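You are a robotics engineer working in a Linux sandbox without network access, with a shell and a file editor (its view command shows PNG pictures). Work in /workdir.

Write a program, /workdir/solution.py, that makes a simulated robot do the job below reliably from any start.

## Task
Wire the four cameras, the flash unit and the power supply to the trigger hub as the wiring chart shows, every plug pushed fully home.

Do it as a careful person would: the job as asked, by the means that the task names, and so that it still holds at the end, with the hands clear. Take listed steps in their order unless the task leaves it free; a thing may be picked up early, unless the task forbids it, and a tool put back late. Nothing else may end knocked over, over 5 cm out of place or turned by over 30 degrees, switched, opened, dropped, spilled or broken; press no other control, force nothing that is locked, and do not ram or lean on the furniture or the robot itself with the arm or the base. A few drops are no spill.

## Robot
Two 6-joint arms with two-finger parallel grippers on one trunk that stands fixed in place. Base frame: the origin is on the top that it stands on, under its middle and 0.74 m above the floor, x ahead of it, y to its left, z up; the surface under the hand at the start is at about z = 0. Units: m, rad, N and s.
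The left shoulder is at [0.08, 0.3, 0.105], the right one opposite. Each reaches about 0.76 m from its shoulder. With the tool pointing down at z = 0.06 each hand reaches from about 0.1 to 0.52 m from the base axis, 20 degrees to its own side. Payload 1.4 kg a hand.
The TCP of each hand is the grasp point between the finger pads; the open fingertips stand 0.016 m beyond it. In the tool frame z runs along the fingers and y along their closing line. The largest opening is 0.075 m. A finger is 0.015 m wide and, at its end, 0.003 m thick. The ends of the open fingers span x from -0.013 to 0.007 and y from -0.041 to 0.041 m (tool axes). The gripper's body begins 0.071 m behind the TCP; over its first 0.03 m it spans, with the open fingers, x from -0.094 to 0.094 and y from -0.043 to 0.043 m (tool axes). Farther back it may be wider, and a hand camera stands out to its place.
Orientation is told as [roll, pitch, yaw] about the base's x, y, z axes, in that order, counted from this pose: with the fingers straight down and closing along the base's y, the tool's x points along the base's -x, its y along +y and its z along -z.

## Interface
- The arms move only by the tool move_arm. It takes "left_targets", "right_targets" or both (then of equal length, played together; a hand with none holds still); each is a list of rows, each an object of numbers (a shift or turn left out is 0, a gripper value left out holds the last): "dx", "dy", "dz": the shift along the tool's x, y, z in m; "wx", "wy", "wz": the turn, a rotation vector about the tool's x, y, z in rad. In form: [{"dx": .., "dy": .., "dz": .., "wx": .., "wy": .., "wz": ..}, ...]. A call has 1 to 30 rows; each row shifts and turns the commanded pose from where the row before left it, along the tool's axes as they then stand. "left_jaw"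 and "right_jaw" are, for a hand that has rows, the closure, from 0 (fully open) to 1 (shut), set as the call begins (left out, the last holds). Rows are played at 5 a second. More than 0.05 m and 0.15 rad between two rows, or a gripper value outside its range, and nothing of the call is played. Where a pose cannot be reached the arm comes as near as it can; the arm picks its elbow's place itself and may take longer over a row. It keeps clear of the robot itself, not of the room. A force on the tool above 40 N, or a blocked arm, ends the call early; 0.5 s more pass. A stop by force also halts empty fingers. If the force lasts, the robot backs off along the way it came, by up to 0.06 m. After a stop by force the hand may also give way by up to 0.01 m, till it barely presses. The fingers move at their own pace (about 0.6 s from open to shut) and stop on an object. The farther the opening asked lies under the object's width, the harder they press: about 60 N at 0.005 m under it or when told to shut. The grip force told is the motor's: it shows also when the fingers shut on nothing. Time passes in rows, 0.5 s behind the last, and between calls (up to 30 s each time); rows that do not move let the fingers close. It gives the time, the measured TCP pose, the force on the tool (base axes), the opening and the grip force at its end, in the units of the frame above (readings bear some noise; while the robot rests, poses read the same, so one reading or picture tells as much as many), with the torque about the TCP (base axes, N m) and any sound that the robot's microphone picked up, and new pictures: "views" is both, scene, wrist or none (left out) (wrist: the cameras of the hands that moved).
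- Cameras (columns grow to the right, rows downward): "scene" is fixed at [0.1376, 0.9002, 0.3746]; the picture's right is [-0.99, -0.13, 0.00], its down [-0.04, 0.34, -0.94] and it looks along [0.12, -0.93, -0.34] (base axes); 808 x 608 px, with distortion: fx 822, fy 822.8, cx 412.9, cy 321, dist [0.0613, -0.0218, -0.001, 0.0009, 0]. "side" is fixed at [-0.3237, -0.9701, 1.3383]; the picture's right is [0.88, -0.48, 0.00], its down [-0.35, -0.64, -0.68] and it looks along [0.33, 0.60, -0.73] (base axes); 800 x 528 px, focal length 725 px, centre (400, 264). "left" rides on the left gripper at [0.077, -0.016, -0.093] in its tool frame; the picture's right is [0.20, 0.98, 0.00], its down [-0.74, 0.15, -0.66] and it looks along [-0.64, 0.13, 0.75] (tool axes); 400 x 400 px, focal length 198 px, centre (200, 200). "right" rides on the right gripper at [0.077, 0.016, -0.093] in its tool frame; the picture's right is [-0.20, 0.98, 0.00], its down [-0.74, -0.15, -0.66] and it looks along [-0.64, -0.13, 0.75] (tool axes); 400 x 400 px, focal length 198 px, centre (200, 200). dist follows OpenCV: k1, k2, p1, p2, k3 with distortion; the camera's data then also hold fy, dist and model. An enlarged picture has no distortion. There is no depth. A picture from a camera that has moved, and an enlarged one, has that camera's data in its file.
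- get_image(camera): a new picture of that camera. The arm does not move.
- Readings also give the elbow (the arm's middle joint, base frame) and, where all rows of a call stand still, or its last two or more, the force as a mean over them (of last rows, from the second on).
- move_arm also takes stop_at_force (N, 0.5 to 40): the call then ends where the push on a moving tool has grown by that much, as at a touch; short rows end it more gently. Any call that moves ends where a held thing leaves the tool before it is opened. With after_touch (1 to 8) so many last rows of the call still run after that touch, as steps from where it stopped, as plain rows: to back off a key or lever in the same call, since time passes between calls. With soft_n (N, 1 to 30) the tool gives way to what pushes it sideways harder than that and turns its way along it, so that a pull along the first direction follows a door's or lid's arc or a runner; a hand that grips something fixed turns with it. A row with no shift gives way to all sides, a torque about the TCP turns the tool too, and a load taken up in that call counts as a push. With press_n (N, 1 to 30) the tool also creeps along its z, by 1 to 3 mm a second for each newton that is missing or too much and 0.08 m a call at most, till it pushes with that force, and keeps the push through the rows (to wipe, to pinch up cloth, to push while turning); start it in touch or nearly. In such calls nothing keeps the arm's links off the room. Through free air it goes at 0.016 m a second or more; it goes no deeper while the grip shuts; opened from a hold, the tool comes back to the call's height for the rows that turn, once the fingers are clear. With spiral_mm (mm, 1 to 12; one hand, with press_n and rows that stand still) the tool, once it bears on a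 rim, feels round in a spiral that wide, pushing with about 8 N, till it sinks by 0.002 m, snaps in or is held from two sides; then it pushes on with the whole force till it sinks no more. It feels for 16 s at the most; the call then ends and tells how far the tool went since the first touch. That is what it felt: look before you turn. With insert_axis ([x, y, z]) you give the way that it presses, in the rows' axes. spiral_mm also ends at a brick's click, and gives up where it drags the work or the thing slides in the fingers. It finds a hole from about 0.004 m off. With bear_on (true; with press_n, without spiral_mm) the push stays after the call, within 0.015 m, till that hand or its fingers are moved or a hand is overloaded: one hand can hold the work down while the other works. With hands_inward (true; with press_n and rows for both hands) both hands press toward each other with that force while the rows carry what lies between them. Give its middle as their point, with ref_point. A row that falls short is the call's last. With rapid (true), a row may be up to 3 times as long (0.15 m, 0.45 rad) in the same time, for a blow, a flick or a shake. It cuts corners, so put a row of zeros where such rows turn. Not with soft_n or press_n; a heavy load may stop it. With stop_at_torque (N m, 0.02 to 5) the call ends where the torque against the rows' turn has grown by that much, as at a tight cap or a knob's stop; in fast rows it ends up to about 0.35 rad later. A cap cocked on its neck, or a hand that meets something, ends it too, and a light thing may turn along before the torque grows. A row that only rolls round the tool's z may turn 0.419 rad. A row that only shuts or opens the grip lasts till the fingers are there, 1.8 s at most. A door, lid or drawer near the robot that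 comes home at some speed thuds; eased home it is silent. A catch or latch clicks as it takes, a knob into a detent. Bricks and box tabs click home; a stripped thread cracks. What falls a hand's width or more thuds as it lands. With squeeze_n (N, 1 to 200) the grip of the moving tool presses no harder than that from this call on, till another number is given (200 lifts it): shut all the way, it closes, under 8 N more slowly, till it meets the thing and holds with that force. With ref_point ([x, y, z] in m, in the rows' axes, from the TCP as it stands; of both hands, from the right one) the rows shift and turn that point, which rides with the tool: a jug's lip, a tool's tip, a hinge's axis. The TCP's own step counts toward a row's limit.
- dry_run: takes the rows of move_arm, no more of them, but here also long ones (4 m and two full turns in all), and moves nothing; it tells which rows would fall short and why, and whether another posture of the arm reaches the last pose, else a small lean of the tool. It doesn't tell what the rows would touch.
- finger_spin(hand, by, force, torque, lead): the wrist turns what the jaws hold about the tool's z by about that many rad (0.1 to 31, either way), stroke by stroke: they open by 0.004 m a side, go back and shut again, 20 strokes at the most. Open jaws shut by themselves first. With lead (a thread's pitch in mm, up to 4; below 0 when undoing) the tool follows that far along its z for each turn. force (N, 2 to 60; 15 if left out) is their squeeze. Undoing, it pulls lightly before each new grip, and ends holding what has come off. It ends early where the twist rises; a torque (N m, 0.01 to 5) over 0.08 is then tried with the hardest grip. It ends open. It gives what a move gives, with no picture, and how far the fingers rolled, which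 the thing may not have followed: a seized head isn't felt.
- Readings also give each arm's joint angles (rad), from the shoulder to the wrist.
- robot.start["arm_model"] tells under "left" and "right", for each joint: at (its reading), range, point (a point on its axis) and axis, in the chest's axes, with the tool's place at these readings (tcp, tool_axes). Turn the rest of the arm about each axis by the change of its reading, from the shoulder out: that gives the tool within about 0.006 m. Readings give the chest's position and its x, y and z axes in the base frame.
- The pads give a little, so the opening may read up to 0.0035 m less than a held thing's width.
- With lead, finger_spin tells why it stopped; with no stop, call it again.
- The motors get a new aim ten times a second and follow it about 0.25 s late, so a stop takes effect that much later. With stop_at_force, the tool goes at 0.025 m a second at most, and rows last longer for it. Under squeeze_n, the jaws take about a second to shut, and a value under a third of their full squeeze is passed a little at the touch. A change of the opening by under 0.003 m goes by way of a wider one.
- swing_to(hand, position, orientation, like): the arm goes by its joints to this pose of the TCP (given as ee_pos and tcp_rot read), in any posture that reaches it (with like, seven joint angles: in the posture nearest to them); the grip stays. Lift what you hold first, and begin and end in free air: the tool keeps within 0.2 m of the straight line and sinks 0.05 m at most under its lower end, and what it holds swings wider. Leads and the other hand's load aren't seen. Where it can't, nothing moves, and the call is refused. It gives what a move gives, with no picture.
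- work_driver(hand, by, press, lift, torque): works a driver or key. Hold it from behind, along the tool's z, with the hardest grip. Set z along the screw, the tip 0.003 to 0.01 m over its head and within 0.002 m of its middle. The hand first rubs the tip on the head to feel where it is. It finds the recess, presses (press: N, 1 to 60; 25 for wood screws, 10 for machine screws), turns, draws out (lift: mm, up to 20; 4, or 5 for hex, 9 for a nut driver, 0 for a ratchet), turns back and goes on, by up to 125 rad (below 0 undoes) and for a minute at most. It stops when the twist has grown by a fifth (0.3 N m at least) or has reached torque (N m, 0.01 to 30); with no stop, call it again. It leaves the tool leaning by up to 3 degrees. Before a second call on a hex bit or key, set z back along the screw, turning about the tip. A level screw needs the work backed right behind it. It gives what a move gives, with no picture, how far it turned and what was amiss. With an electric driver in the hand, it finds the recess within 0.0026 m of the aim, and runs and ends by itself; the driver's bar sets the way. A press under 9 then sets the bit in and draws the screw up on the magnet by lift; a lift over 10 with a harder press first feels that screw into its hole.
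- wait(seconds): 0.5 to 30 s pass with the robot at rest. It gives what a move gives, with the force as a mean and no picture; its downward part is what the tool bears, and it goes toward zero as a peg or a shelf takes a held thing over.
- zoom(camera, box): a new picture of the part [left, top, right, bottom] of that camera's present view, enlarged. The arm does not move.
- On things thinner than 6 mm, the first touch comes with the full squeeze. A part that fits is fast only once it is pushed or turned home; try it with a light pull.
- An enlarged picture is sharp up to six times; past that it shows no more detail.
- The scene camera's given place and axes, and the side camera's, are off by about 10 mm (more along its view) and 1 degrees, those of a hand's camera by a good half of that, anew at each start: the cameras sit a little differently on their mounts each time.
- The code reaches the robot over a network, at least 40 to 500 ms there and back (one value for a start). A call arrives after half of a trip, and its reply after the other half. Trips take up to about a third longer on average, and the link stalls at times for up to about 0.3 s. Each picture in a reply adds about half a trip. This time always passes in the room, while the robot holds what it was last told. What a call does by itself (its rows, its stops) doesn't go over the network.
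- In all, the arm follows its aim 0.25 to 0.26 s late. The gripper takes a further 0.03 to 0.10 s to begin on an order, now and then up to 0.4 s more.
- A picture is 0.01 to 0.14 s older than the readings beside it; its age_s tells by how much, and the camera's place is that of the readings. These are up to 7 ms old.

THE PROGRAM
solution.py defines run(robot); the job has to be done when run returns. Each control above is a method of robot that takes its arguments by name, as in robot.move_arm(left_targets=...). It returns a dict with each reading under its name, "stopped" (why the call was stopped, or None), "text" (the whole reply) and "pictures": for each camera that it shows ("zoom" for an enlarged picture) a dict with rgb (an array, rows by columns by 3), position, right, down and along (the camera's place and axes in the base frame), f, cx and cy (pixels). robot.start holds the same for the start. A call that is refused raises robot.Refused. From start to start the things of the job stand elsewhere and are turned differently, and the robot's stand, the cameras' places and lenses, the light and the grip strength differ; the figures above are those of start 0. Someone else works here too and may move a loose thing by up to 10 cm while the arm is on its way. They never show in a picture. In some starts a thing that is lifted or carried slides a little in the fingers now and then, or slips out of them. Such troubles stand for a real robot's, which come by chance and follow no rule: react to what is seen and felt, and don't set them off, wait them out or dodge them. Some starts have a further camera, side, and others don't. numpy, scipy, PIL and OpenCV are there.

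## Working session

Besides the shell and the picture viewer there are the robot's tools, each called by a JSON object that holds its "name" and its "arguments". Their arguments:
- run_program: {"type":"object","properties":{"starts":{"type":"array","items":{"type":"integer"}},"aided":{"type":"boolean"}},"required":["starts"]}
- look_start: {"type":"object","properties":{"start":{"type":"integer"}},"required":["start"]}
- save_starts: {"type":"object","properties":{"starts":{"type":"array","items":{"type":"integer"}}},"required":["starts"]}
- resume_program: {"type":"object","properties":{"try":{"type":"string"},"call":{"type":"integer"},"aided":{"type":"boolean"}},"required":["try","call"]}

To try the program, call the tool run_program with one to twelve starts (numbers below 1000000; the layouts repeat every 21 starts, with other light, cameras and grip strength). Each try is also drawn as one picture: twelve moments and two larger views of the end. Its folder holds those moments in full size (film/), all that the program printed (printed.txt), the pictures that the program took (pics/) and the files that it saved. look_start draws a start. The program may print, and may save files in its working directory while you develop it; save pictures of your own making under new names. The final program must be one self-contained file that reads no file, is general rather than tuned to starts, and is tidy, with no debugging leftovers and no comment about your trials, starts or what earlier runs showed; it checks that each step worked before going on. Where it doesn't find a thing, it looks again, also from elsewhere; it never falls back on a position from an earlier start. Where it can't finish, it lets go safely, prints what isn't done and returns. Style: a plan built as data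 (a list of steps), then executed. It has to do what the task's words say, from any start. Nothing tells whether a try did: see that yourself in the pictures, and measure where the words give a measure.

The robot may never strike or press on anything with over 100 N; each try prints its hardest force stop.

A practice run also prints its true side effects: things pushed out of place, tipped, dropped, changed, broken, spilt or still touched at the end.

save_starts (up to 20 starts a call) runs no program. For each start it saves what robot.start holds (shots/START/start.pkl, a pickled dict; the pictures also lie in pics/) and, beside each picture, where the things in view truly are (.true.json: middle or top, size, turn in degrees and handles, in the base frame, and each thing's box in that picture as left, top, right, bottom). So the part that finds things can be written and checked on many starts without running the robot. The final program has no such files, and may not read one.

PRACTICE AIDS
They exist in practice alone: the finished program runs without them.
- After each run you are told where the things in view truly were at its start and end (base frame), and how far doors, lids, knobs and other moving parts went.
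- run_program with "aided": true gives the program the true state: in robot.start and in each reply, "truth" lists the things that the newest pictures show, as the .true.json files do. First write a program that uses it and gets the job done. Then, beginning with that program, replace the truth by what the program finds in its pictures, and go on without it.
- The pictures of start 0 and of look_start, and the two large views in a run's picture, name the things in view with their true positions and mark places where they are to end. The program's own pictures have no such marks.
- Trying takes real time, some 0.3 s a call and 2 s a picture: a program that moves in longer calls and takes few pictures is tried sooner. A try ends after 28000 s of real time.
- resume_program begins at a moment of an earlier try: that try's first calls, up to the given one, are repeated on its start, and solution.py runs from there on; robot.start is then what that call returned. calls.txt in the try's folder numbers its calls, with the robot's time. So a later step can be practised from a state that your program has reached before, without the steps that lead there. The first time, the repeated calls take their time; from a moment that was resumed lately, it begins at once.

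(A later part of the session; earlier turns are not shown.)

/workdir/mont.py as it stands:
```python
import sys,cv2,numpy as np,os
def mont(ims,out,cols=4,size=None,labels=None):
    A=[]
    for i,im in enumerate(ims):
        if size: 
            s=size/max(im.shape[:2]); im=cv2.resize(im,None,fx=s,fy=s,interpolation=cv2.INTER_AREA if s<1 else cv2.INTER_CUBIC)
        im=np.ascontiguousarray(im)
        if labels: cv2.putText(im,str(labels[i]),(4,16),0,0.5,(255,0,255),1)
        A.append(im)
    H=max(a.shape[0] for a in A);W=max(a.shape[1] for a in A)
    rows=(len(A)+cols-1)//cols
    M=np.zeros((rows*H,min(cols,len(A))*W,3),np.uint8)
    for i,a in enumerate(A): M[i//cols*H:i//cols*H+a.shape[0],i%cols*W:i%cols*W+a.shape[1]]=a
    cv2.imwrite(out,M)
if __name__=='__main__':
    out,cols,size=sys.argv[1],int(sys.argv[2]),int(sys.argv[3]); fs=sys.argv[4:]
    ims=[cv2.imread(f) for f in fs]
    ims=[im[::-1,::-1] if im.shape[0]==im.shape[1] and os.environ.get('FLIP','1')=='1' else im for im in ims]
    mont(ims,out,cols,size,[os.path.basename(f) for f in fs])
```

```bash
cd /workdir && ls && cat src/a_geometry.py && cat src/b_calib.py && cat src/c_hand.py
```

```text
__pycache__
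ba0.py
ba1.py
ba2.py
chk.py
dev.py
e1.py
e2.py
e3.py
e4.py
kin.py
lib0.py
lib1.py
mk.sh
mont.py
ortho.py
pics
runs
shots
solution.py
src
start0
t1.py
t10.py
t11.py
t2.py
t3.py
t4.py
t5.py
t6.py
t7.py
t8.py
t9.py
v
x1.py
x2.py
x3.py
x4.py
xlib.py
import itertools

import cv2
import numpy as np
from scipy import ndimage
from scipy.optimize import least_squares
from scipy.spatial.transform import Rotation

MM = 0.001
UP = np.array([0.0, 0.0, 1.0])
FINGERS_DOWN = np.diag([-1.0, 1.0, -1.0])


# ---------------------------------------------------------------- geometry

def turn(vector):
    return cv2.Rodrigues(np.asarray(vector, float).reshape(3, 1))[0]


def turn_vector(matrix):
    return Rotation.from_matrix(matrix[:3, :3]).as_rotvec()


def frame(position=(0, 0, 0), rotation=np.eye(3)):
    pose = np.eye(4)
    pose[:3, :3], pose[:3, 3] = rotation, position
    return pose


def nudge(step):
    """The frame of a shift and a rotation vector, given as six numbers."""
    return frame(step[:3], turn(step[3:]))


def inverse(pose):
    return frame(-pose[:3, :3].T @ pose[:3, 3], pose[:3, :3].T)


def apply(pose, points):
    return np.asarray(points) @ pose[:3, :3].T + pose[:3, 3]


def shifted(pose, shift):
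    return frame(pose[:3, 3] + shift, pose[:3, :3])


def difference(goal, pose):
    """Shift and rotation vector, in base axes, that take pose to goal."""
    return np.r_[goal[:3, 3] - pose[:3, 3], turn_vector(goal[:3, :3] @ pose[:3, :3].T)]


def tool_pose(position, roll_pitch_yaw):
    return frame(position, Rotation.from_euler("xyz", roll_pitch_yaw).as_matrix() @ FINGERS_DOWN)


def unit(vectors):
    return vectors / np.maximum(np.linalg.norm(vectors, axis=-1, keepdims=True), 1e-12)


def wrap(angle):
    return (angle + np.pi) % (2 * np.pi) - np.pi


class Chain:
    """An arm's joints, and what calibration has found out about them and the hand's camera."""

    def __init__(self, start, name):
        model = start["arm_model"][name]
        chest = frame(start["chest position"], np.array(start["chest axes"]).T)
        self.moving = [i for i, (low, high) in enumerate(model["range"]) if high > low]
        self.home = np.array(model["at"])[self.moving]
        self.limits = np.array(model["range"])[self.moving]
        self.points = apply(chest, np.array(model["point"])[self.moving])
        self.axes = unit(np.array(model["axis"])[self.moving] @ chest[:3, :3].T)
        tool_axes = Rotation.from_matrix(np.array(model["tool_axes"]).T).as_matrix()
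        self.tool = chest @ frame(model["tcp"], tool_axes)
        self.lens = (inverse(tool_pose(start[name + "_ee_pos"], start[name + "_tcp_rot"]))
                     @ picture_pose(start["pictures"][name]))
        self.errors = np.zeros(12)

    @property
    def offsets(self):
        return self.errors[:6]

    @property
    def mount(self):
        """The camera's frame in the tool's."""
        return self.lens @ nudge(self.errors[6:])

    def forward(self, angles):
        """The tool's pose and its Jacobian."""
        pose, points, axes = np.eye(4), [], []
        for point, axis, angle in zip(self.points, self.axes, angles - self.home):
            points.append(apply(pose, point))
            axes.append(pose[:3, :3] @ axis)
            rotation = turn(axis * angle)
            pose = pose @ frame(point - rotation @ point, rotation)
        pose = pose @ self.tool
        return pose, np.vstack([np.cross(axes, pose[:3, 3] - points).T, np.transpose(axes)])

    def solve(self, goal, angles):
        """Joint angles for a pose as it would be read, starting from the given ones."""
        for _ in range(60):
            pose, jacobian = self.forward(angles)
            error = difference(goal, pose)
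            if np.abs(error).max() < 1e-6:
                break
            step = np.linalg.solve(jacobian.T @ jacobian + 1e-6 * np.eye(6), jacobian.T @ error)
            angles = angles + step * min(1.0, 0.3 / np.abs(step).max())
        return angles

    def margin(self, angles):
        """How far the nearest joint is from an end of its range."""
        return min((angles - self.limits[:, 0]).min(), (self.limits[:, 1] - angles).min())

    def true_pose(self, angles):
        return self.forward(angles + self.offsets)[0]

    def true_angles(self, goal, near):
        """The joint readings at which the tool truly stands at goal."""
        return self.solve(goal, near + self.offsets) - self.offsets


def picture_pose(picture):
    axes = np.array([picture["right"], picture["down"], picture["along"]]).T
    return frame(picture["position"], Rotation.from_matrix(axes).as_matrix())


class View:
    """A picture of a hand's camera, with the arm's state when it was taken."""

    def __init__(self, picture, chain, angles, opening):
        self.rgb = np.ascontiguousarray(picture["rgb"])
        self.focal = picture["f"]
        self.centre = np.array([picture["cx"], picture["cy"]]) - 0.5
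        self.chain, self.angles, self.opening = chain, angles, opening
        self.locate()

    def locate(self):
        self.tool = self.chain.true_pose(self.angles)
        self.pose = self.tool @ self.chain.mount

    def project(self, points, pose=None):
        local = apply(inverse(self.pose if pose is None else pose), points)
        return local[..., :2] / np.maximum(local[..., 2:], 1e-3) * self.focal + self.centre

    def directions(self, pixels):
        """Unit rays through pixels, in the camera's axes."""
        flat = (np.asarray(pixels, float) - self.centre) / self.focal
        return unit(np.concatenate([flat, np.ones_like(flat[..., :1])], axis=-1))

    def sample(self, image, points, outside=0):
        """Values of an image of this view at a grid of points in space."""
        pixels = self.project(points).astype(np.float32)
        return cv2.remap(image, pixels, None, cv2.INTER_LINEAR, borderValue=outside)


# ---------------------------------------------------------------- calibration

FINGERTIP = np.array([2.0, 2.5, 16.0]) * MM
CALIBRATION_SPREAD = np.array([0.03] * 6 + [0.006] * 3 + [0.01] * 3)


def gripper_silhouette(views):
    """What stays dark in all these equally framed views, which is the gripper."""
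    brightest = np.max([view.rgb.max(axis=2) for view in views], axis=0)
    level, _ = cv2.threshold(brightest, 0, 255, cv2.THRESH_OTSU)
    labels, _ = ndimage.label(brightest < level)
    return ndimage.binary_fill_holes(np.isin(labels, labels[-1][labels[-1] > 0]))


def fingertip_rays(views):
    """Rays to the two fingertips, in the camera's axes, the one at the tool's -y first."""
    dark = gripper_silhouette(views)
    middle = int(views[0].project(np.zeros(3), views[0].chain.mount)[0])
    tips = []
    for columns in (slice(0, middle), slice(middle, None)):
        half = np.zeros_like(dark)
        half[:, columns] = dark[:, columns]
        rows, cols = np.nonzero(half)
        end = rows <= rows.min() + 3
        tips.append((cols[end].mean(), rows[end].mean() - 2))
    return views[0].directions(tips)


def matched_rays(views, masks):
    """Features seen in two views: the views' numbers and the two rays in camera axes."""
    sift, matcher, found = cv2.SIFT_create(900, contrastThreshold=0.02), cv2.BFMatcher(), []
    for view, mask in zip(views, masks):
        grey = cv2.resize(cv2.cvtColor(view.rgb, cv2.COLOR_RGB2GRAY), None, fx=2, fy=2,
                          interpolation=cv2.INTER_CUBIC)
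        free = cv2.resize((~mask).astype(np.uint8), None, fx=2, fy=2)
        points, descriptors = sift.detectAndCompute(grey, free)
        small = [i for i, point in enumerate(points) if point.size < 16]
        pixels = np.array([points[i].pt for i in small]).reshape(-1, 2) / 2 - 0.375
        found.append((view.directions(pixels), descriptors[small] if small else None))
    matches = []
    for a, b in itertools.combinations(range(len(views)), 2):
        apart = np.linalg.norm(views[a].pose[:3, 3] - views[b].pose[:3, 3])
        if apart < 0.03 or min(len(found[a][0]), len(found[b][0])) < 8:
            continue
        for best, second in matcher.knnMatch(found[a][1], found[b][1], k=2):
            if best.distance < 0.7 * second.distance:
                matches.append((a, b, *found[a][0][best.queryIdx], *found[b][0][best.trainIdx]))
    matches = np.array(matches)
    return matches[:, :2].astype(int), matches[:, 2:].reshape(-1, 2, 3)


def cross_rays(views, pairs, rays):
    """Where pairs of rays come closest, how far along each that is, and the angle they miss by."""
    poses = np.array([view.pose for view in views])[pairs]
    origins = poses[:, :, :3, 3]
    rays = np.einsum("nkij,nkj->nki", poses[:, :, :3, :3], rays)
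    base, normal = origins[:, 1] - origins[:, 0], np.cross(rays[:, 0], rays[:, 1])
    ranges = np.stack([np.sum(np.cross(base, rays[:, 1 - k]) * normal, axis=1) for k in (0, 1)], 1)
    ranges /= np.sum(normal ** 2, axis=1, keepdims=True) + 1e-12
    slope = np.linalg.norm(np.cross(base[:, None], rays), axis=(1, 2))
    points = (origins + ranges[..., None] * rays).mean(axis=1)
    return points, ranges, np.sum(base * normal, axis=1) / (slope + 1e-9)


def calibrate(chains, views, pairs, rays, tips, extra=None):
    """Fit joint offsets and camera mounts so that matched rays meet and the fingertips fit.

    extra may add unknowns and their misfits, as (first guess, function of the unknowns).
    """
    guess, extra_misfit = extra or ([], lambda unknowns: [])
    count = 12 * len(chains)

    def misfit(unknowns, weights):
        others = []
        for chain, errors, seen in zip(chains, unknowns[:count].reshape(-1, 12), tips):
            chain.errors = errors.copy()
            ends = [FINGERTIP * (1, side, 1) + (0, side * 0.0375, 0) for side in (-1, 1)]
            others += [(unit(apply(inverse(chain.mount), ends)) - seen).ravel() / 0.001,
                       errors / CALIBRATION_SPREAD]
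        for view in views:
            view.locate()
        return np.concatenate([cross_rays(views, pairs, rays)[2] * weights, *others,
                               extra_misfit(unknowns[count:])])

    unknowns = np.concatenate([chain.errors for chain in chains] + [guess])
    share = 1 / np.sqrt(1 + np.unique(pairs, axis=0, return_inverse=True, return_counts=True)[2] / 8)
    share = share[np.unique(pairs, axis=0, return_inverse=True)[1].ravel()]
    for width in (0.002, 0.002) if extra else (0.04, 0.02, 0.01, 0.005, 0.003, 0.002, 0.002):
        _, ranges, miss = cross_rays(views, pairs, rays)
        near = (ranges.min(axis=1) > 0.05) & (ranges.max(axis=1) < 0.9)
        weights = near * share / (1 + (miss / width) ** 2) / 0.002
        unknowns = least_squares(misfit, unknowns, args=(weights,), x_scale=0.01, max_nfev=3).x
        misfit(unknowns, weights)
    return unknowns[count:]


# ---------------------------------------------------------------- moving a hand

ROW_KEYS = ("dx", "dy", "dz", "wx", "wy", "wz")


class Trouble(Exception):
    """A step did not go as planned."""


class Hand:
    """One arm, commanded in true poses."""

    def __init__(self, robot, name):
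        self.robot, self.name = robot, name
        self.chain = Chain(robot.start, name)
        self.read(robot.start)
        self.aim = self.angles

    def read(self, reply):
        reading = tool_pose(reply[self.name + "_ee_pos"], reply[self.name + "_tcp_rot"])
        rough = np.array(reply[self.name + "_joint angles"])[self.chain.moving]
        self.angles = self.chain.solve(reading, rough)
        self.force = np.array(reply[self.name + "_wrist_force"])
        self.opening = reply[self.name + "_grip_width"]

    @property
    def pose(self):
        return self.chain.true_pose(self.angles)

    def route(self, goals, step=0.03, angles=None):
        """Joint angles along straight lines through the goals, or None if they are out of reach."""
        angles = self.aim if angles is None else angles
        here, way = self.chain.true_pose(angles), []
        for goal in goals:
            change = difference(goal, here)
            count = int(max(np.linalg.norm(change[:3]) / step, np.linalg.norm(change[3:]) / 0.12)) + 1
            for part in np.arange(1, count + 1) / count:
                pose = frame(here[:3, 3] + part * change[:3], turn(part * change[3:]) @ here[:3, :3])
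                angles = self.chain.true_angles(pose, angles)
                missed = np.abs(difference(pose, self.chain.true_pose(angles))).max() > 1e-4
                if missed or self.chain.margin(angles) < 0.02:
                    return None
                way.append(angles)
            here = goal
        return way

    def rows(self, way):
        poses = [self.chain.forward(angles)[0] for angles in [self.aim, *way]]
        steps = [inverse(a) @ b for a, b in zip(poses, poses[1:])]
        return [dict(zip(ROW_KEYS, map(float, [*step[:3, 3], *turn_vector(step)]))) for step in steps]

    def play(self, way, opening=None, **options):
        """Send joint angles as rows; tells why the robot stopped early, if it did."""
        if opening is not None:
            options[self.name + "_jaw"] = float(np.clip(1 - opening / 0.075, 0, 1))
        for first in range(0, len(way), 30):
            part = way[first:first + 30]
            reply = self.robot.move_arm(**{self.name + "_targets": self.rows(part)}, **options)
            self.read(reply)
            self.reply = reply
            self.aim = self.angles if reply["stopped"] else part[-1]
            if "out of reach" in reply["text"]:
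                raise Trouble("the arm fell short")
            if reply["stopped"]:
                return reply["stopped"]
        return None

    def move(self, *goals, step=0.03, **options):
        way = self.route(goals, step)
        if way is None:
            raise Trouble("the pose is out of reach")
        return self.play(way, **options)

    def view(self, box=None):
        """A picture of the hand's camera, or an enlarged part of it."""
        if box is None:
            picture = self.robot.get_image(camera=self.name)["pictures"][self.name]
        else:
            picture = self.robot.zoom(camera=self.name, box=[int(v) for v in box])["pictures"]["zoom"]
        return View(picture, self.chain, self.angles, self.opening)
```

```bash
cd /workdir && cat xlib.py && cat mk.sh && cat dev.py && cat e4.py
```

```text
import pickle
_f=open('dbg.txt','w')
np.set_printoptions(precision=2,suppress=True,linewidth=200)
def say(*a): print(*a,file=_f,flush=True)
CAL0=__CAL__
def hands0(robot):
    H={}
    for h in('left','right'):
        H[h]=Hand(robot,h); H[h].chain.errors=np.array(CAL0[h])
    return H
def mine(p):
    return turn([0,0,-0.029])@np.array(p)+[-0.0065,0.0015,0]
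def st(H,tag,goal=None):
    r=H.reply; d=difference(H.pose,goal) if goal is not None else np.zeros(6)
    say(tag,'pos',H.pose[:3,3]*1000,'err',d[:3]*1000,np.degrees(d[3:]),'lag',(H.aim-H.angles)*1000,'F',H.force,'w',round(H.opening*1000,1),r['stopped'],r['clock'])
def settle(H,goal,n=6):
    q=H.chain.true_angles(goal,H.angles)
    for i in range(n):
        e=q-H.angles; J=H.chain.forward(H.angles)[1]
        if np.linalg.norm(difference(goal,H.pose)[:3])<0.0003: break
        lag=H.aim-H.angles
        need=np.abs(e)*np.maximum(np.linalg.norm(J[:3],axis=0),0.05)>0.00015
        aim=np.where(e*lag>=0,H.aim+e,q-0.7*lag)
        H.play([np.where(need,aim,H.aim)]); say('   dq',(q-H.angles)*1000); st(H,'settle',goal)
from PIL import Image
def save(name,rgb,flip=True): Image.fromarray(np.ascontiguousarray(rgb[::-1,::-1] if flip else rgb)).save(name+'.png')
def scene(robot,name,p,half=50):
    P=robot.start['pictures']['scene'] if 'START' not in globals() else START['pictures']['scene']
    l=apply(inverse(picture_pose(P)),p); u=l[:2]/l[2]*P['f']+[P['cx'],P['cy']]
    save(name,robot.zoom(camera='scene',box=[int(u[0]-half*1.33),int(u[1]-half),int(u[0]+half*1.33),int(u[1]+half)])['pictures']['zoom']['rgb'],False)
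def plug_frame(p,yaw): return frame(p,turn([0,0,yaw]))
GRIP=tool_pose([-0.017,0,-0.0045],[0,-0.45,0])@frame([0,0,-0.016])
def sock(u,z): 
    k=0.03745; return plug_frame([0.43235+u*k,u,z],-k)
def zoomat(A,p,half):
    v=A.view() if 0 else None
    l=apply(inverse(A.pose@A.chain.mount),p); u=l[:2]/l[2]*197.9+200
    u=np.clip(u,half,400-half); return A.view([u[0]-half,u[1]-half,u[0]+half,u[1]+half])
def nudge_to(A,goal,n=3):
    q=A.chain.true_angles(goal,A.angles)
    for i in range(n):
        A.play([A.aim+(q-A.angles)]); st(A,'nudge',goal)
def resumed(robot,h='left'):
    global START
    START=pickle.load(open('/workdir/shots/0/start.pkl','rb')); now=robot.start
    class R: start=START
    A=Hand(R,h); A.robot=robot; A.chain.errors=np.array(CAL0[h]); A.read(now); A.aim=A.angles; A.reply=now
    return A
def extra(A): 
    t=[l for l in A.reply['text'].split('\n') if not l.startswith(('left_','right_','chest','clock','left joints','right joints'))]
    if t: say('     TEXT',t)
def stp(A,tag,S,grip=None):
    P=inverse(S)@A.pose@inverse(GRIP if grip is None else grip); r=A.reply
    say(tag,'plug',P[:3,3]*1000,np.degrees(turn_vector(P)),'F',A.force,'M',r[A.name+'_moment'],'w',round(A.opening*1000,1),r['clock']); extra(A)
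KP=np.array([80,80,80,10,10,10.])
def preload(A,S,F,grip=GRIP):
    J=A.chain.forward(A.angles+A.chain.offsets)[1]; r=(A.pose@inverse(grip))[:3,3]-A.pose[:3,3]; f=S[:3,0]*F
    return J.T@np.r_[f,np.cross(r,f)]/KP
def ramp(A,aim,hold=2,step=0.05):
    n=int(np.abs(aim-A.aim).max()/step)+1
    return A.play([A.aim+(aim-A.aim)*(i+1)/n for i in range(n)]+[aim]*hold)
def creep(A,S,xs,y,z,grip=GRIP):
    for x in xs:
        q=A.chain.true_angles(S@frame([x*MM,y*MM,z*MM])@grip,A.angles); ramp(A,A.aim+q-A.angles,1)
def rock(A,centre,amp=20,n=10):
    B=np.array([1,1.3,-1.2,1.2,1.2,1])*MM
    return A.play([centre+B*amp*(1-i/(n+2))*(-1)**i for i in range(n)]+[centre])
def twist_dir(A,tip):
    J=A.chain.forward(A.angles+A.chain.offsets)[1]; w=A.pose[:3,:3]@np.array([0.8,0.8,0.6]); return np.linalg.solve(J,np.r_[np.cross(w,A.pose[:3,3]-tip),w])
def rock2(A,centre,tip,amp=20,n=10):
    B=twist_dir(A,tip)*MM
    return A.play([centre+B*amp*(1-i/(n+2))*(-1)**i for i in range(n)]+[centre])
def grip_at(back,pitch): return tool_pose([-back,0,-0.0045],[0,pitch,0])@frame([0,0,-0.016])
def pick0(A,c,yawdeg,tip,grip,zt=-0.0055):
    P=plug_frame(mine([*c,0])+[0,0,zt+0.006],np.radians(yawdeg+90)-0.029)@frame([(0.037+tip)/2-tip,0,0]); G=P@grip
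    A.move(shifted(A.pose,[0,0,0.001]),shifted(G,[0,0,0.10]),shifted(G,[0,0,0.012]),opening=0.035)
    rock(A,A.aim); A.aim=A.angles
    rock(A,A.chain.true_angles(G,A.angles),14); st(A,'down',G)
    A.play([A.aim]*2,opening=0); st(A,'closed',G)
    A.move(shifted(G,[0,0,0.05])); return P
def insert0(A,S,tip,grip,robot,name,pts=None):
    at=lambda x,y=0,z=0: A.chain.true_angles(S@frame([x*MM-tip,y*MM,z*MM])@grip,A.angles)
    where=lambda: (inverse(S)@A.pose@inverse(grip)@[tip,0,0,1])[:3]*1000
    A.move(S@frame([-tip-0.025,0,0])@grip); rock(A,at(-12)); A.aim=A.angles
    save(name+'_front',zoomat(A,S[:3,3],40).rgb)
    rock(A,at(-6)); A.aim=A.angles; say('free',where())
    pre=preload(A,S,1,grip); off=np.array([0,0,-1.]); x=0
    for y,z in pts or [(0,0),(0,0),(0,1.7),(0,-1.7),(1.7,0),(-1.7,0),(1.7,1.7),(-1.7,1.7),(1.7,-1.7),(-1.7,-1.7),(0,3.2),(0,-3.2)]:
        base=at(x,y+off[1],z+off[2]); rock(A,base+pre*2.5); w=where(); off-=0.7*(w-[0,y,z]); x=w[0]
        base=at(x,y+off[1],z+off[2]) if 0 else base
        ramp(A,base+pre*9); w2=where(); say(name,(y,z),w,w2,A.force); extra(A)
        if w2[0]-w[0]>2.8 or 'snap' in A.reply['text']: break
        ramp(A,base,0)
    else: return False
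    F=9
    while 'snap' not in A.reply['text'] and F<24:
        F+=2; ramp(A,at(where()[0],*(w2[1:]))+pre*F); say('   F',F,where(),A.force); extra(A)
    ramp(A,A.angles+pre*2); say('unloaded',where(),A.force); extra(A); save(name+'_home',zoomat(A,S[:3,3],40).rgb)
    ramp(A,A.angles-pre*3); say('pull',where(),A.force); extra(A)
    ramp(A,A.angles); A.play([A.aim]*2,opening=0.028); say('open',where(),A.force); extra(A); save(name+'_open',zoomat(A,S[:3,3],40).rgb)
    A.move(shifted(A.pose,[-0.01,0,0.03]),shifted(A.pose,[-0.05,0,0.06])); save(name+'_away',A.view().rgb)
    return True
#!/bin/bash
python - "$1" <<'P'
import glob,pickle,sys
src=''.join(open(f).read() for f in sorted(glob.glob('src/[a-y]_*.py')))
E=pickle.load(open('v/011_start0_cal.pkl','rb'))
x=open('xlib.py').read().replace('__CAL__',repr({h:[float(v) for v in e] for h,e in E.items()}))
open('solution.py','w').write(src+'\n'+x+'\n'+open(sys.argv[1]).read())
P
python -m py_compile solution.py
import pickle,glob,json,time,sys
for _f in sorted(glob.glob('/workdir/src/[a-y]_*.py')): exec(compile(open(_f).read(),_f,'exec'))
np.set_printoptions(precision=2,suppress=True,linewidth=200)
from mont import mont
def load_survey(run):
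    log=pickle.load(open(f'runs/{run}/log.pkl','rb')); st=log[0][1]
    ch={h:Chain(st,h) for h in('left','right')}; out={}
    for e in log[1:]:
        h=e[0].lstrip('f') if e[0][0]=='f' else e[0]; o=e[3]; c=ch[h]
        q=c.solve(tool_pose(o[h+'_ee_pos'],o[h+'_tcp_rot']),np.array(o[h+'_joint angles'])[c.moving])
        qc=c.solve(frame(e[1],e[2]),q)
        vs=[View(p,c,q,o[h+'_grip_width']) for p in [o['pictures'][h]]+e[4]]
        for v in vs: v.lag=qc-q
        out.setdefault(e[0],[]).append(vs)
    return st,ch,out
def truth_plugs(s):
    T={}
    for f in glob.glob(f'shots/{s%21}/pics/*.true.json'):
        for t in json.load(open(f))['things']:
            if 'plug' in t['name']: T[tuple(t['centre'])]=t
    return list(T.values())
RUNS=['011_start0','011_start3','010_start5','011_start6','011_start9','011_start11']
import copy
def old_views(run):
    st,ch,S=load_survey(run); views=[];tips=[]
    for h in ch:
        full=[v[0] for v in S[h]]; z=[v[1] for v in S[h][:6]]
        f=copy.copy(z[0]); f.rgb=np.zeros_like(f.rgb); f.rgb[40:]=S['f'+h][0][1].rgb[:-40]
        views+=full+z; tips.append(fingertip_rays(z+[f]))
    return st,ch,S,views,tips
SURVEY=[((0.33,0.34,0.13),(0,-0.25,-0.35)),((0.31,0.26,0.09),(0,-0.45,0.25)),((0.30,0.20,0.20),(0,-0.40,-0.45)),
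 ((0.33,0.14,0.09),(0.2,-0.45,0.0)),((0.30,0.06,0.13),(-0.2,-0.3,0.5)),((0.32,0.0,0.09),(0,-0.45,-0.5)),
 ((0.27,0.03,0.135),(0,0,-1.4)),((0.28,0.15,0.15),(0,0,-1.4)),((0.28,0.28,0.15),(0,0,-1.4)),((0.28,0.41,0.15),(0,0,-1.3))]
def run(robot):
    log=[('start',robot.start)]
    for h,sg in (('left',1),('right',-1)):
        A=Arm(robot,h)
        A.go([0.33,0.3*sg,0.14],rpy2R([0,0,0]))
        for i,(p,r) in enumerate(SURVEY):
            p=[p[0],p[1]*sg,p[2]]; r=[r[0]*sg,r[1],r[2]*sg]
            o=A.go(p,rpy2R(r),views='wrist',hold=1)
            boxes=[[100,80,300,280]] if i<6 else [[0,0,200,200],[200,0,400,200]]
            z=[robot.zoom(camera=h,box=b)['pictures']['zoom'] for b in boxes]
            log.append((h,A.cp.copy(),A.cR.copy(),o,z))
            if o['stopped']: return
        A.go([0.25,0.50*sg,0.08],rpy2R([0,0,0.7*sg]))
        for jaw in (0,0.5,0.8):
            o=A.go(A.cp,jaw=jaw,hold=4,views='wrist')
            z=[robot.zoom(camera=h,box=b)['pictures']['zoom'] for b in ([100,100,300,300],)]
            log.append(('f'+h,A.cp.copy(),A.cR.copy(),o,z))
        A.go([0.3,0.36*sg,0.14],rpy2R([0,0,0]),jaw=0)
    pickle.dump(log,open('log.pkl','wb'))
```

```bash
cd /workdir && cat t7.py && cat t8.py && cat t11.py
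```

```text
from dev import *
out=[]
for run in RUNS:
    st,ch,S,views,tips=old_views(run); pairs,rays=pickle.load(open(f'v/{run}_m.pkl','rb')); E=pickle.load(open(f'v/{run}_cal.pkl','rb'))
    for h in ch: ch[h].errors=E[h]
    for v in views: v.locate()
    X,r,miss=cross_rays(views,pairs,rays); X=X[(abs(miss)<0.003)&(r.min(1)>0.05)&(r.max(1)<0.45)]
    P=X[(X[:,2]>0.015)&(X[:,2]<0.065)&(X[:,0]>0.38)&(X[:,0]<0.56)]
    best=(0,)
    for k in np.arange(-0.25,0.25,0.002):
        d=P[:,0]-k*P[:,1]; hh=ndimage.gaussian_filter1d(np.histogram(d,np.arange(0.38,0.56,0.0005))[0]*1.,2)
        best=max(best,(hh.max(),k,0.38+(hh.argmax()+.5)*.0005))
    _,k,x0=best; inl=abs(P[:,0]-k*P[:,1]-x0)<0.002; k,x0=np.polyfit(P[inl,1],P[inl,0],1)
    print(run,len(P),inl.sum(),x0,np.degrees(k),np.std((P[:,0]-k*P[:,1]-x0)[inl])*1000)
    s=0.0004; u=np.array([k,1,0])/np.hypot(k,1)
    U,Z=np.meshgrid(np.arange(0.40,-0.40,-s),np.arange(0.085,-0.015,-s))
    W=np.array([x0,0,0])+U[...,None]*u+Z[...,None]*UP
    acc=np.zeros(U.shape+(3,));ws=np.zeros(U.shape)+1e-30
    for h in ch:
      for g in([v[0] for v in S[h]],[v[1] for v in S[h][:6]]):
        free=(~ndimage.binary_dilation(gripper_silhouette(g),iterations=4)).astype(np.float32)
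        for v in g[:6]:
            d=W-v.pose[:3,3]; n=np.linalg.norm(d,axis=2)
            w=(v.sample(free,W)>0.99)*(v.focal/400*0.15/n*np.abs(d[...,0])/n)**6
            acc+=v.sample(v.rgb,W)*w[...,None]; ws+=w
    im=(acc/ws[...,None]).clip(0,255).astype(np.uint8)[...,::-1].copy()
    for z in np.arange(0,0.085,0.01): yy=int((0.085-z)/s); cv2.line(im,(0,yy),(25,yy),(0,0,255),1); cv2.line(im,(1975,yy),(2000,yy),(0,0,255),1)
    out.append(im); pickle.dump((x0,k),open(f'v/{run}_pl.pkl','wb'))
cv2.imwrite('v/a.png',np.vstack(out))
from dev import *
LAY=[(299.3,'power'),(227.5,'data'),(165,'data'),(100,'power'),(60,'data'),(20,'data'),(-20,'data'),(-60,'data'),(-100,'sync'),(-165,'data'),(-227.5,'data'),(-299.3,'sync')]
HOLE={'data':(12.6,5.1),'power':(6.2,6.2),'sync':(4.1,4.1)}
def outline_kernels(kind,res):
    w,h=HOLE[kind]; n=int(9/res); U,V=np.meshgrid(np.arange(-n,n+1)*res,np.arange(-n,n+1)*res)
    d=np.maximum(abs(U)-w/2,abs(V)-h/2) if kind=='data' else np.hypot(U,V)-w/2
    gy,gx=np.gradient(np.tanh(d/0.35)); s=np.hypot(gx,gy).sum()
    if kind=='data': gx*=2; s=np.hypot(gx,gy).sum()
    return (gx/s).astype(np.float32),(gy/s).astype(np.float32)
def response(v,free,W,kind,res):
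    g=cv2.GaussianBlur(np.log(v.sample(v.rgb,W).max(2).astype(np.float32)+15),(0,0),0.25/res); ok=v.sample(free,W)>0.99
    ok=ndimage.binary_erosion(ok,iterations=3,border_value=1)
    gy,gx=np.gradient(g,res); m=ok/(np.hypot(gx,gy)+0.15); kx,ky=outline_kernels(kind,res)
    return cv2.filter2D((gx*m).astype(np.float32),-1,kx)+cv2.filter2D((gy*m).astype(np.float32),-1,ky), cv2.filter2D(ok.astype(np.float32),-1,np.hypot(kx,ky))
if __name__=='__main__':
  ims=[]
  for run in RUNS:
    st,ch,S,views,tips=old_views(run); E=pickle.load(open(f'v/{run}_cal.pkl','rb')); x0,k=pickle.load(open(f'v/{run}_pl.pkl','rb'))
    for h in ch: ch[h].errors=E[h]
    for v in views: v.locate()
    u=np.array([k,1,0])/np.hypot(k,1); RV=[]
    for hi,h in enumerate(ch):
      for g in([v[0] for v in S[h]],[v[1] for v in S[h][:6]]):
        free=(~ndimage.binary_dilation(gripper_silhouette(g),iterations=3)).astype(np.float32)
        RV+=[(v,free) for v in g[:6]]
    res=0.5; us=np.arange(450,-450,-res); zs=np.arange(65,25,-res); W=np.array([x0,0,0])+us[None,:,None]*MM*u+zs[:,None,None]*MM*UP
    R={kd:np.max([response(v,f,W,kd,res)[0] for v,f in RV if v.focal>300],0) for kd in HOLE}
    sc=sum(np.roll(ndimage.maximum_filter(R[kd],9),int(o/res),axis=1) for o,kd in LAY)/12; sc=ndimage.gaussian_filter(sc,3)
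    i,j=np.unravel_index(sc.argmax(),sc.shape); print(run,us[j],zs[i],sc.max())
    obs=[]
    for n,(o,kd) in enumerate(LAY):
        c=np.array([x0,0,0])+(us[j]+o)*MM*u+zs[i]*MM*UP; a=np.arange(-80,81)*0.2; W=c-a[None,:,None]*MM*u-a[:,None,None]*MM*UP; row=[]
        for v,f in RV:
            d=c-v.pose[:3,3]; dist=np.linalg.norm(d)
            if v.focal<300 or dist>0.36 or d[0]/dist<0.5: continue
            r,vis=response(v,f,W,kd,0.2); r=r*(np.hypot(*np.meshgrid(a,a))<7); p=np.unravel_index(r.argmax(),r.shape)
            if vis[p]<0.95: continue
            row.append(round(float(r.max()),2))
            if r.max()>0.4:
                obs.append((views.index(v),n,v.directions(v.project(W[p])),r.max()))
                if run==RUNS[0]: ims.append(v.sample(v.rgb,W-W[80,80]+W[p])[30:131,30:131,::-1])
        print('    ',o,kd,row)
    pickle.dump((obs,np.array([x0,0,0])+us[j]*MM*u+zs[i]*MM*UP,-k),open(f'v/{run}_so.pkl','wb'))
  mont(ims,'v/a.png',8,200)
from t10 import *
import t10
t10.L0[:]=np.array([300,228,165,100,60,20,-20,-60,-100,-165,-228,-300])*MM
def rep(g,U):
    for d,u in zip(D,U): print('   base',u[24:27]*1000,'mount',u[6:9]*1000,u[18:21]*1000,'off',np.degrees(u[:6]),np.degrees(u[12:18]),'rig z',round((d['c'][2]+u[38])*1000,1),'roll',round(np.degrees(u[40]),2))
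rep(*fit('sag+bl',sag=0.01,bl=0.003,lay=1e-5))
rep(*fit('sag+bl+bt',sag=0.01,bl=0.003,bt=0.005,lay=1e-5))
for d in D: d['G0']=d['G'].copy(); d['G'][:,3:]=np.tanh(d['G0'][:,3:]/0.2)*0.2+d['G0'][:,3:]*0.5
rep(*fit('tanh',sag=0.01,bl=0.003,lay=1e-5))
```

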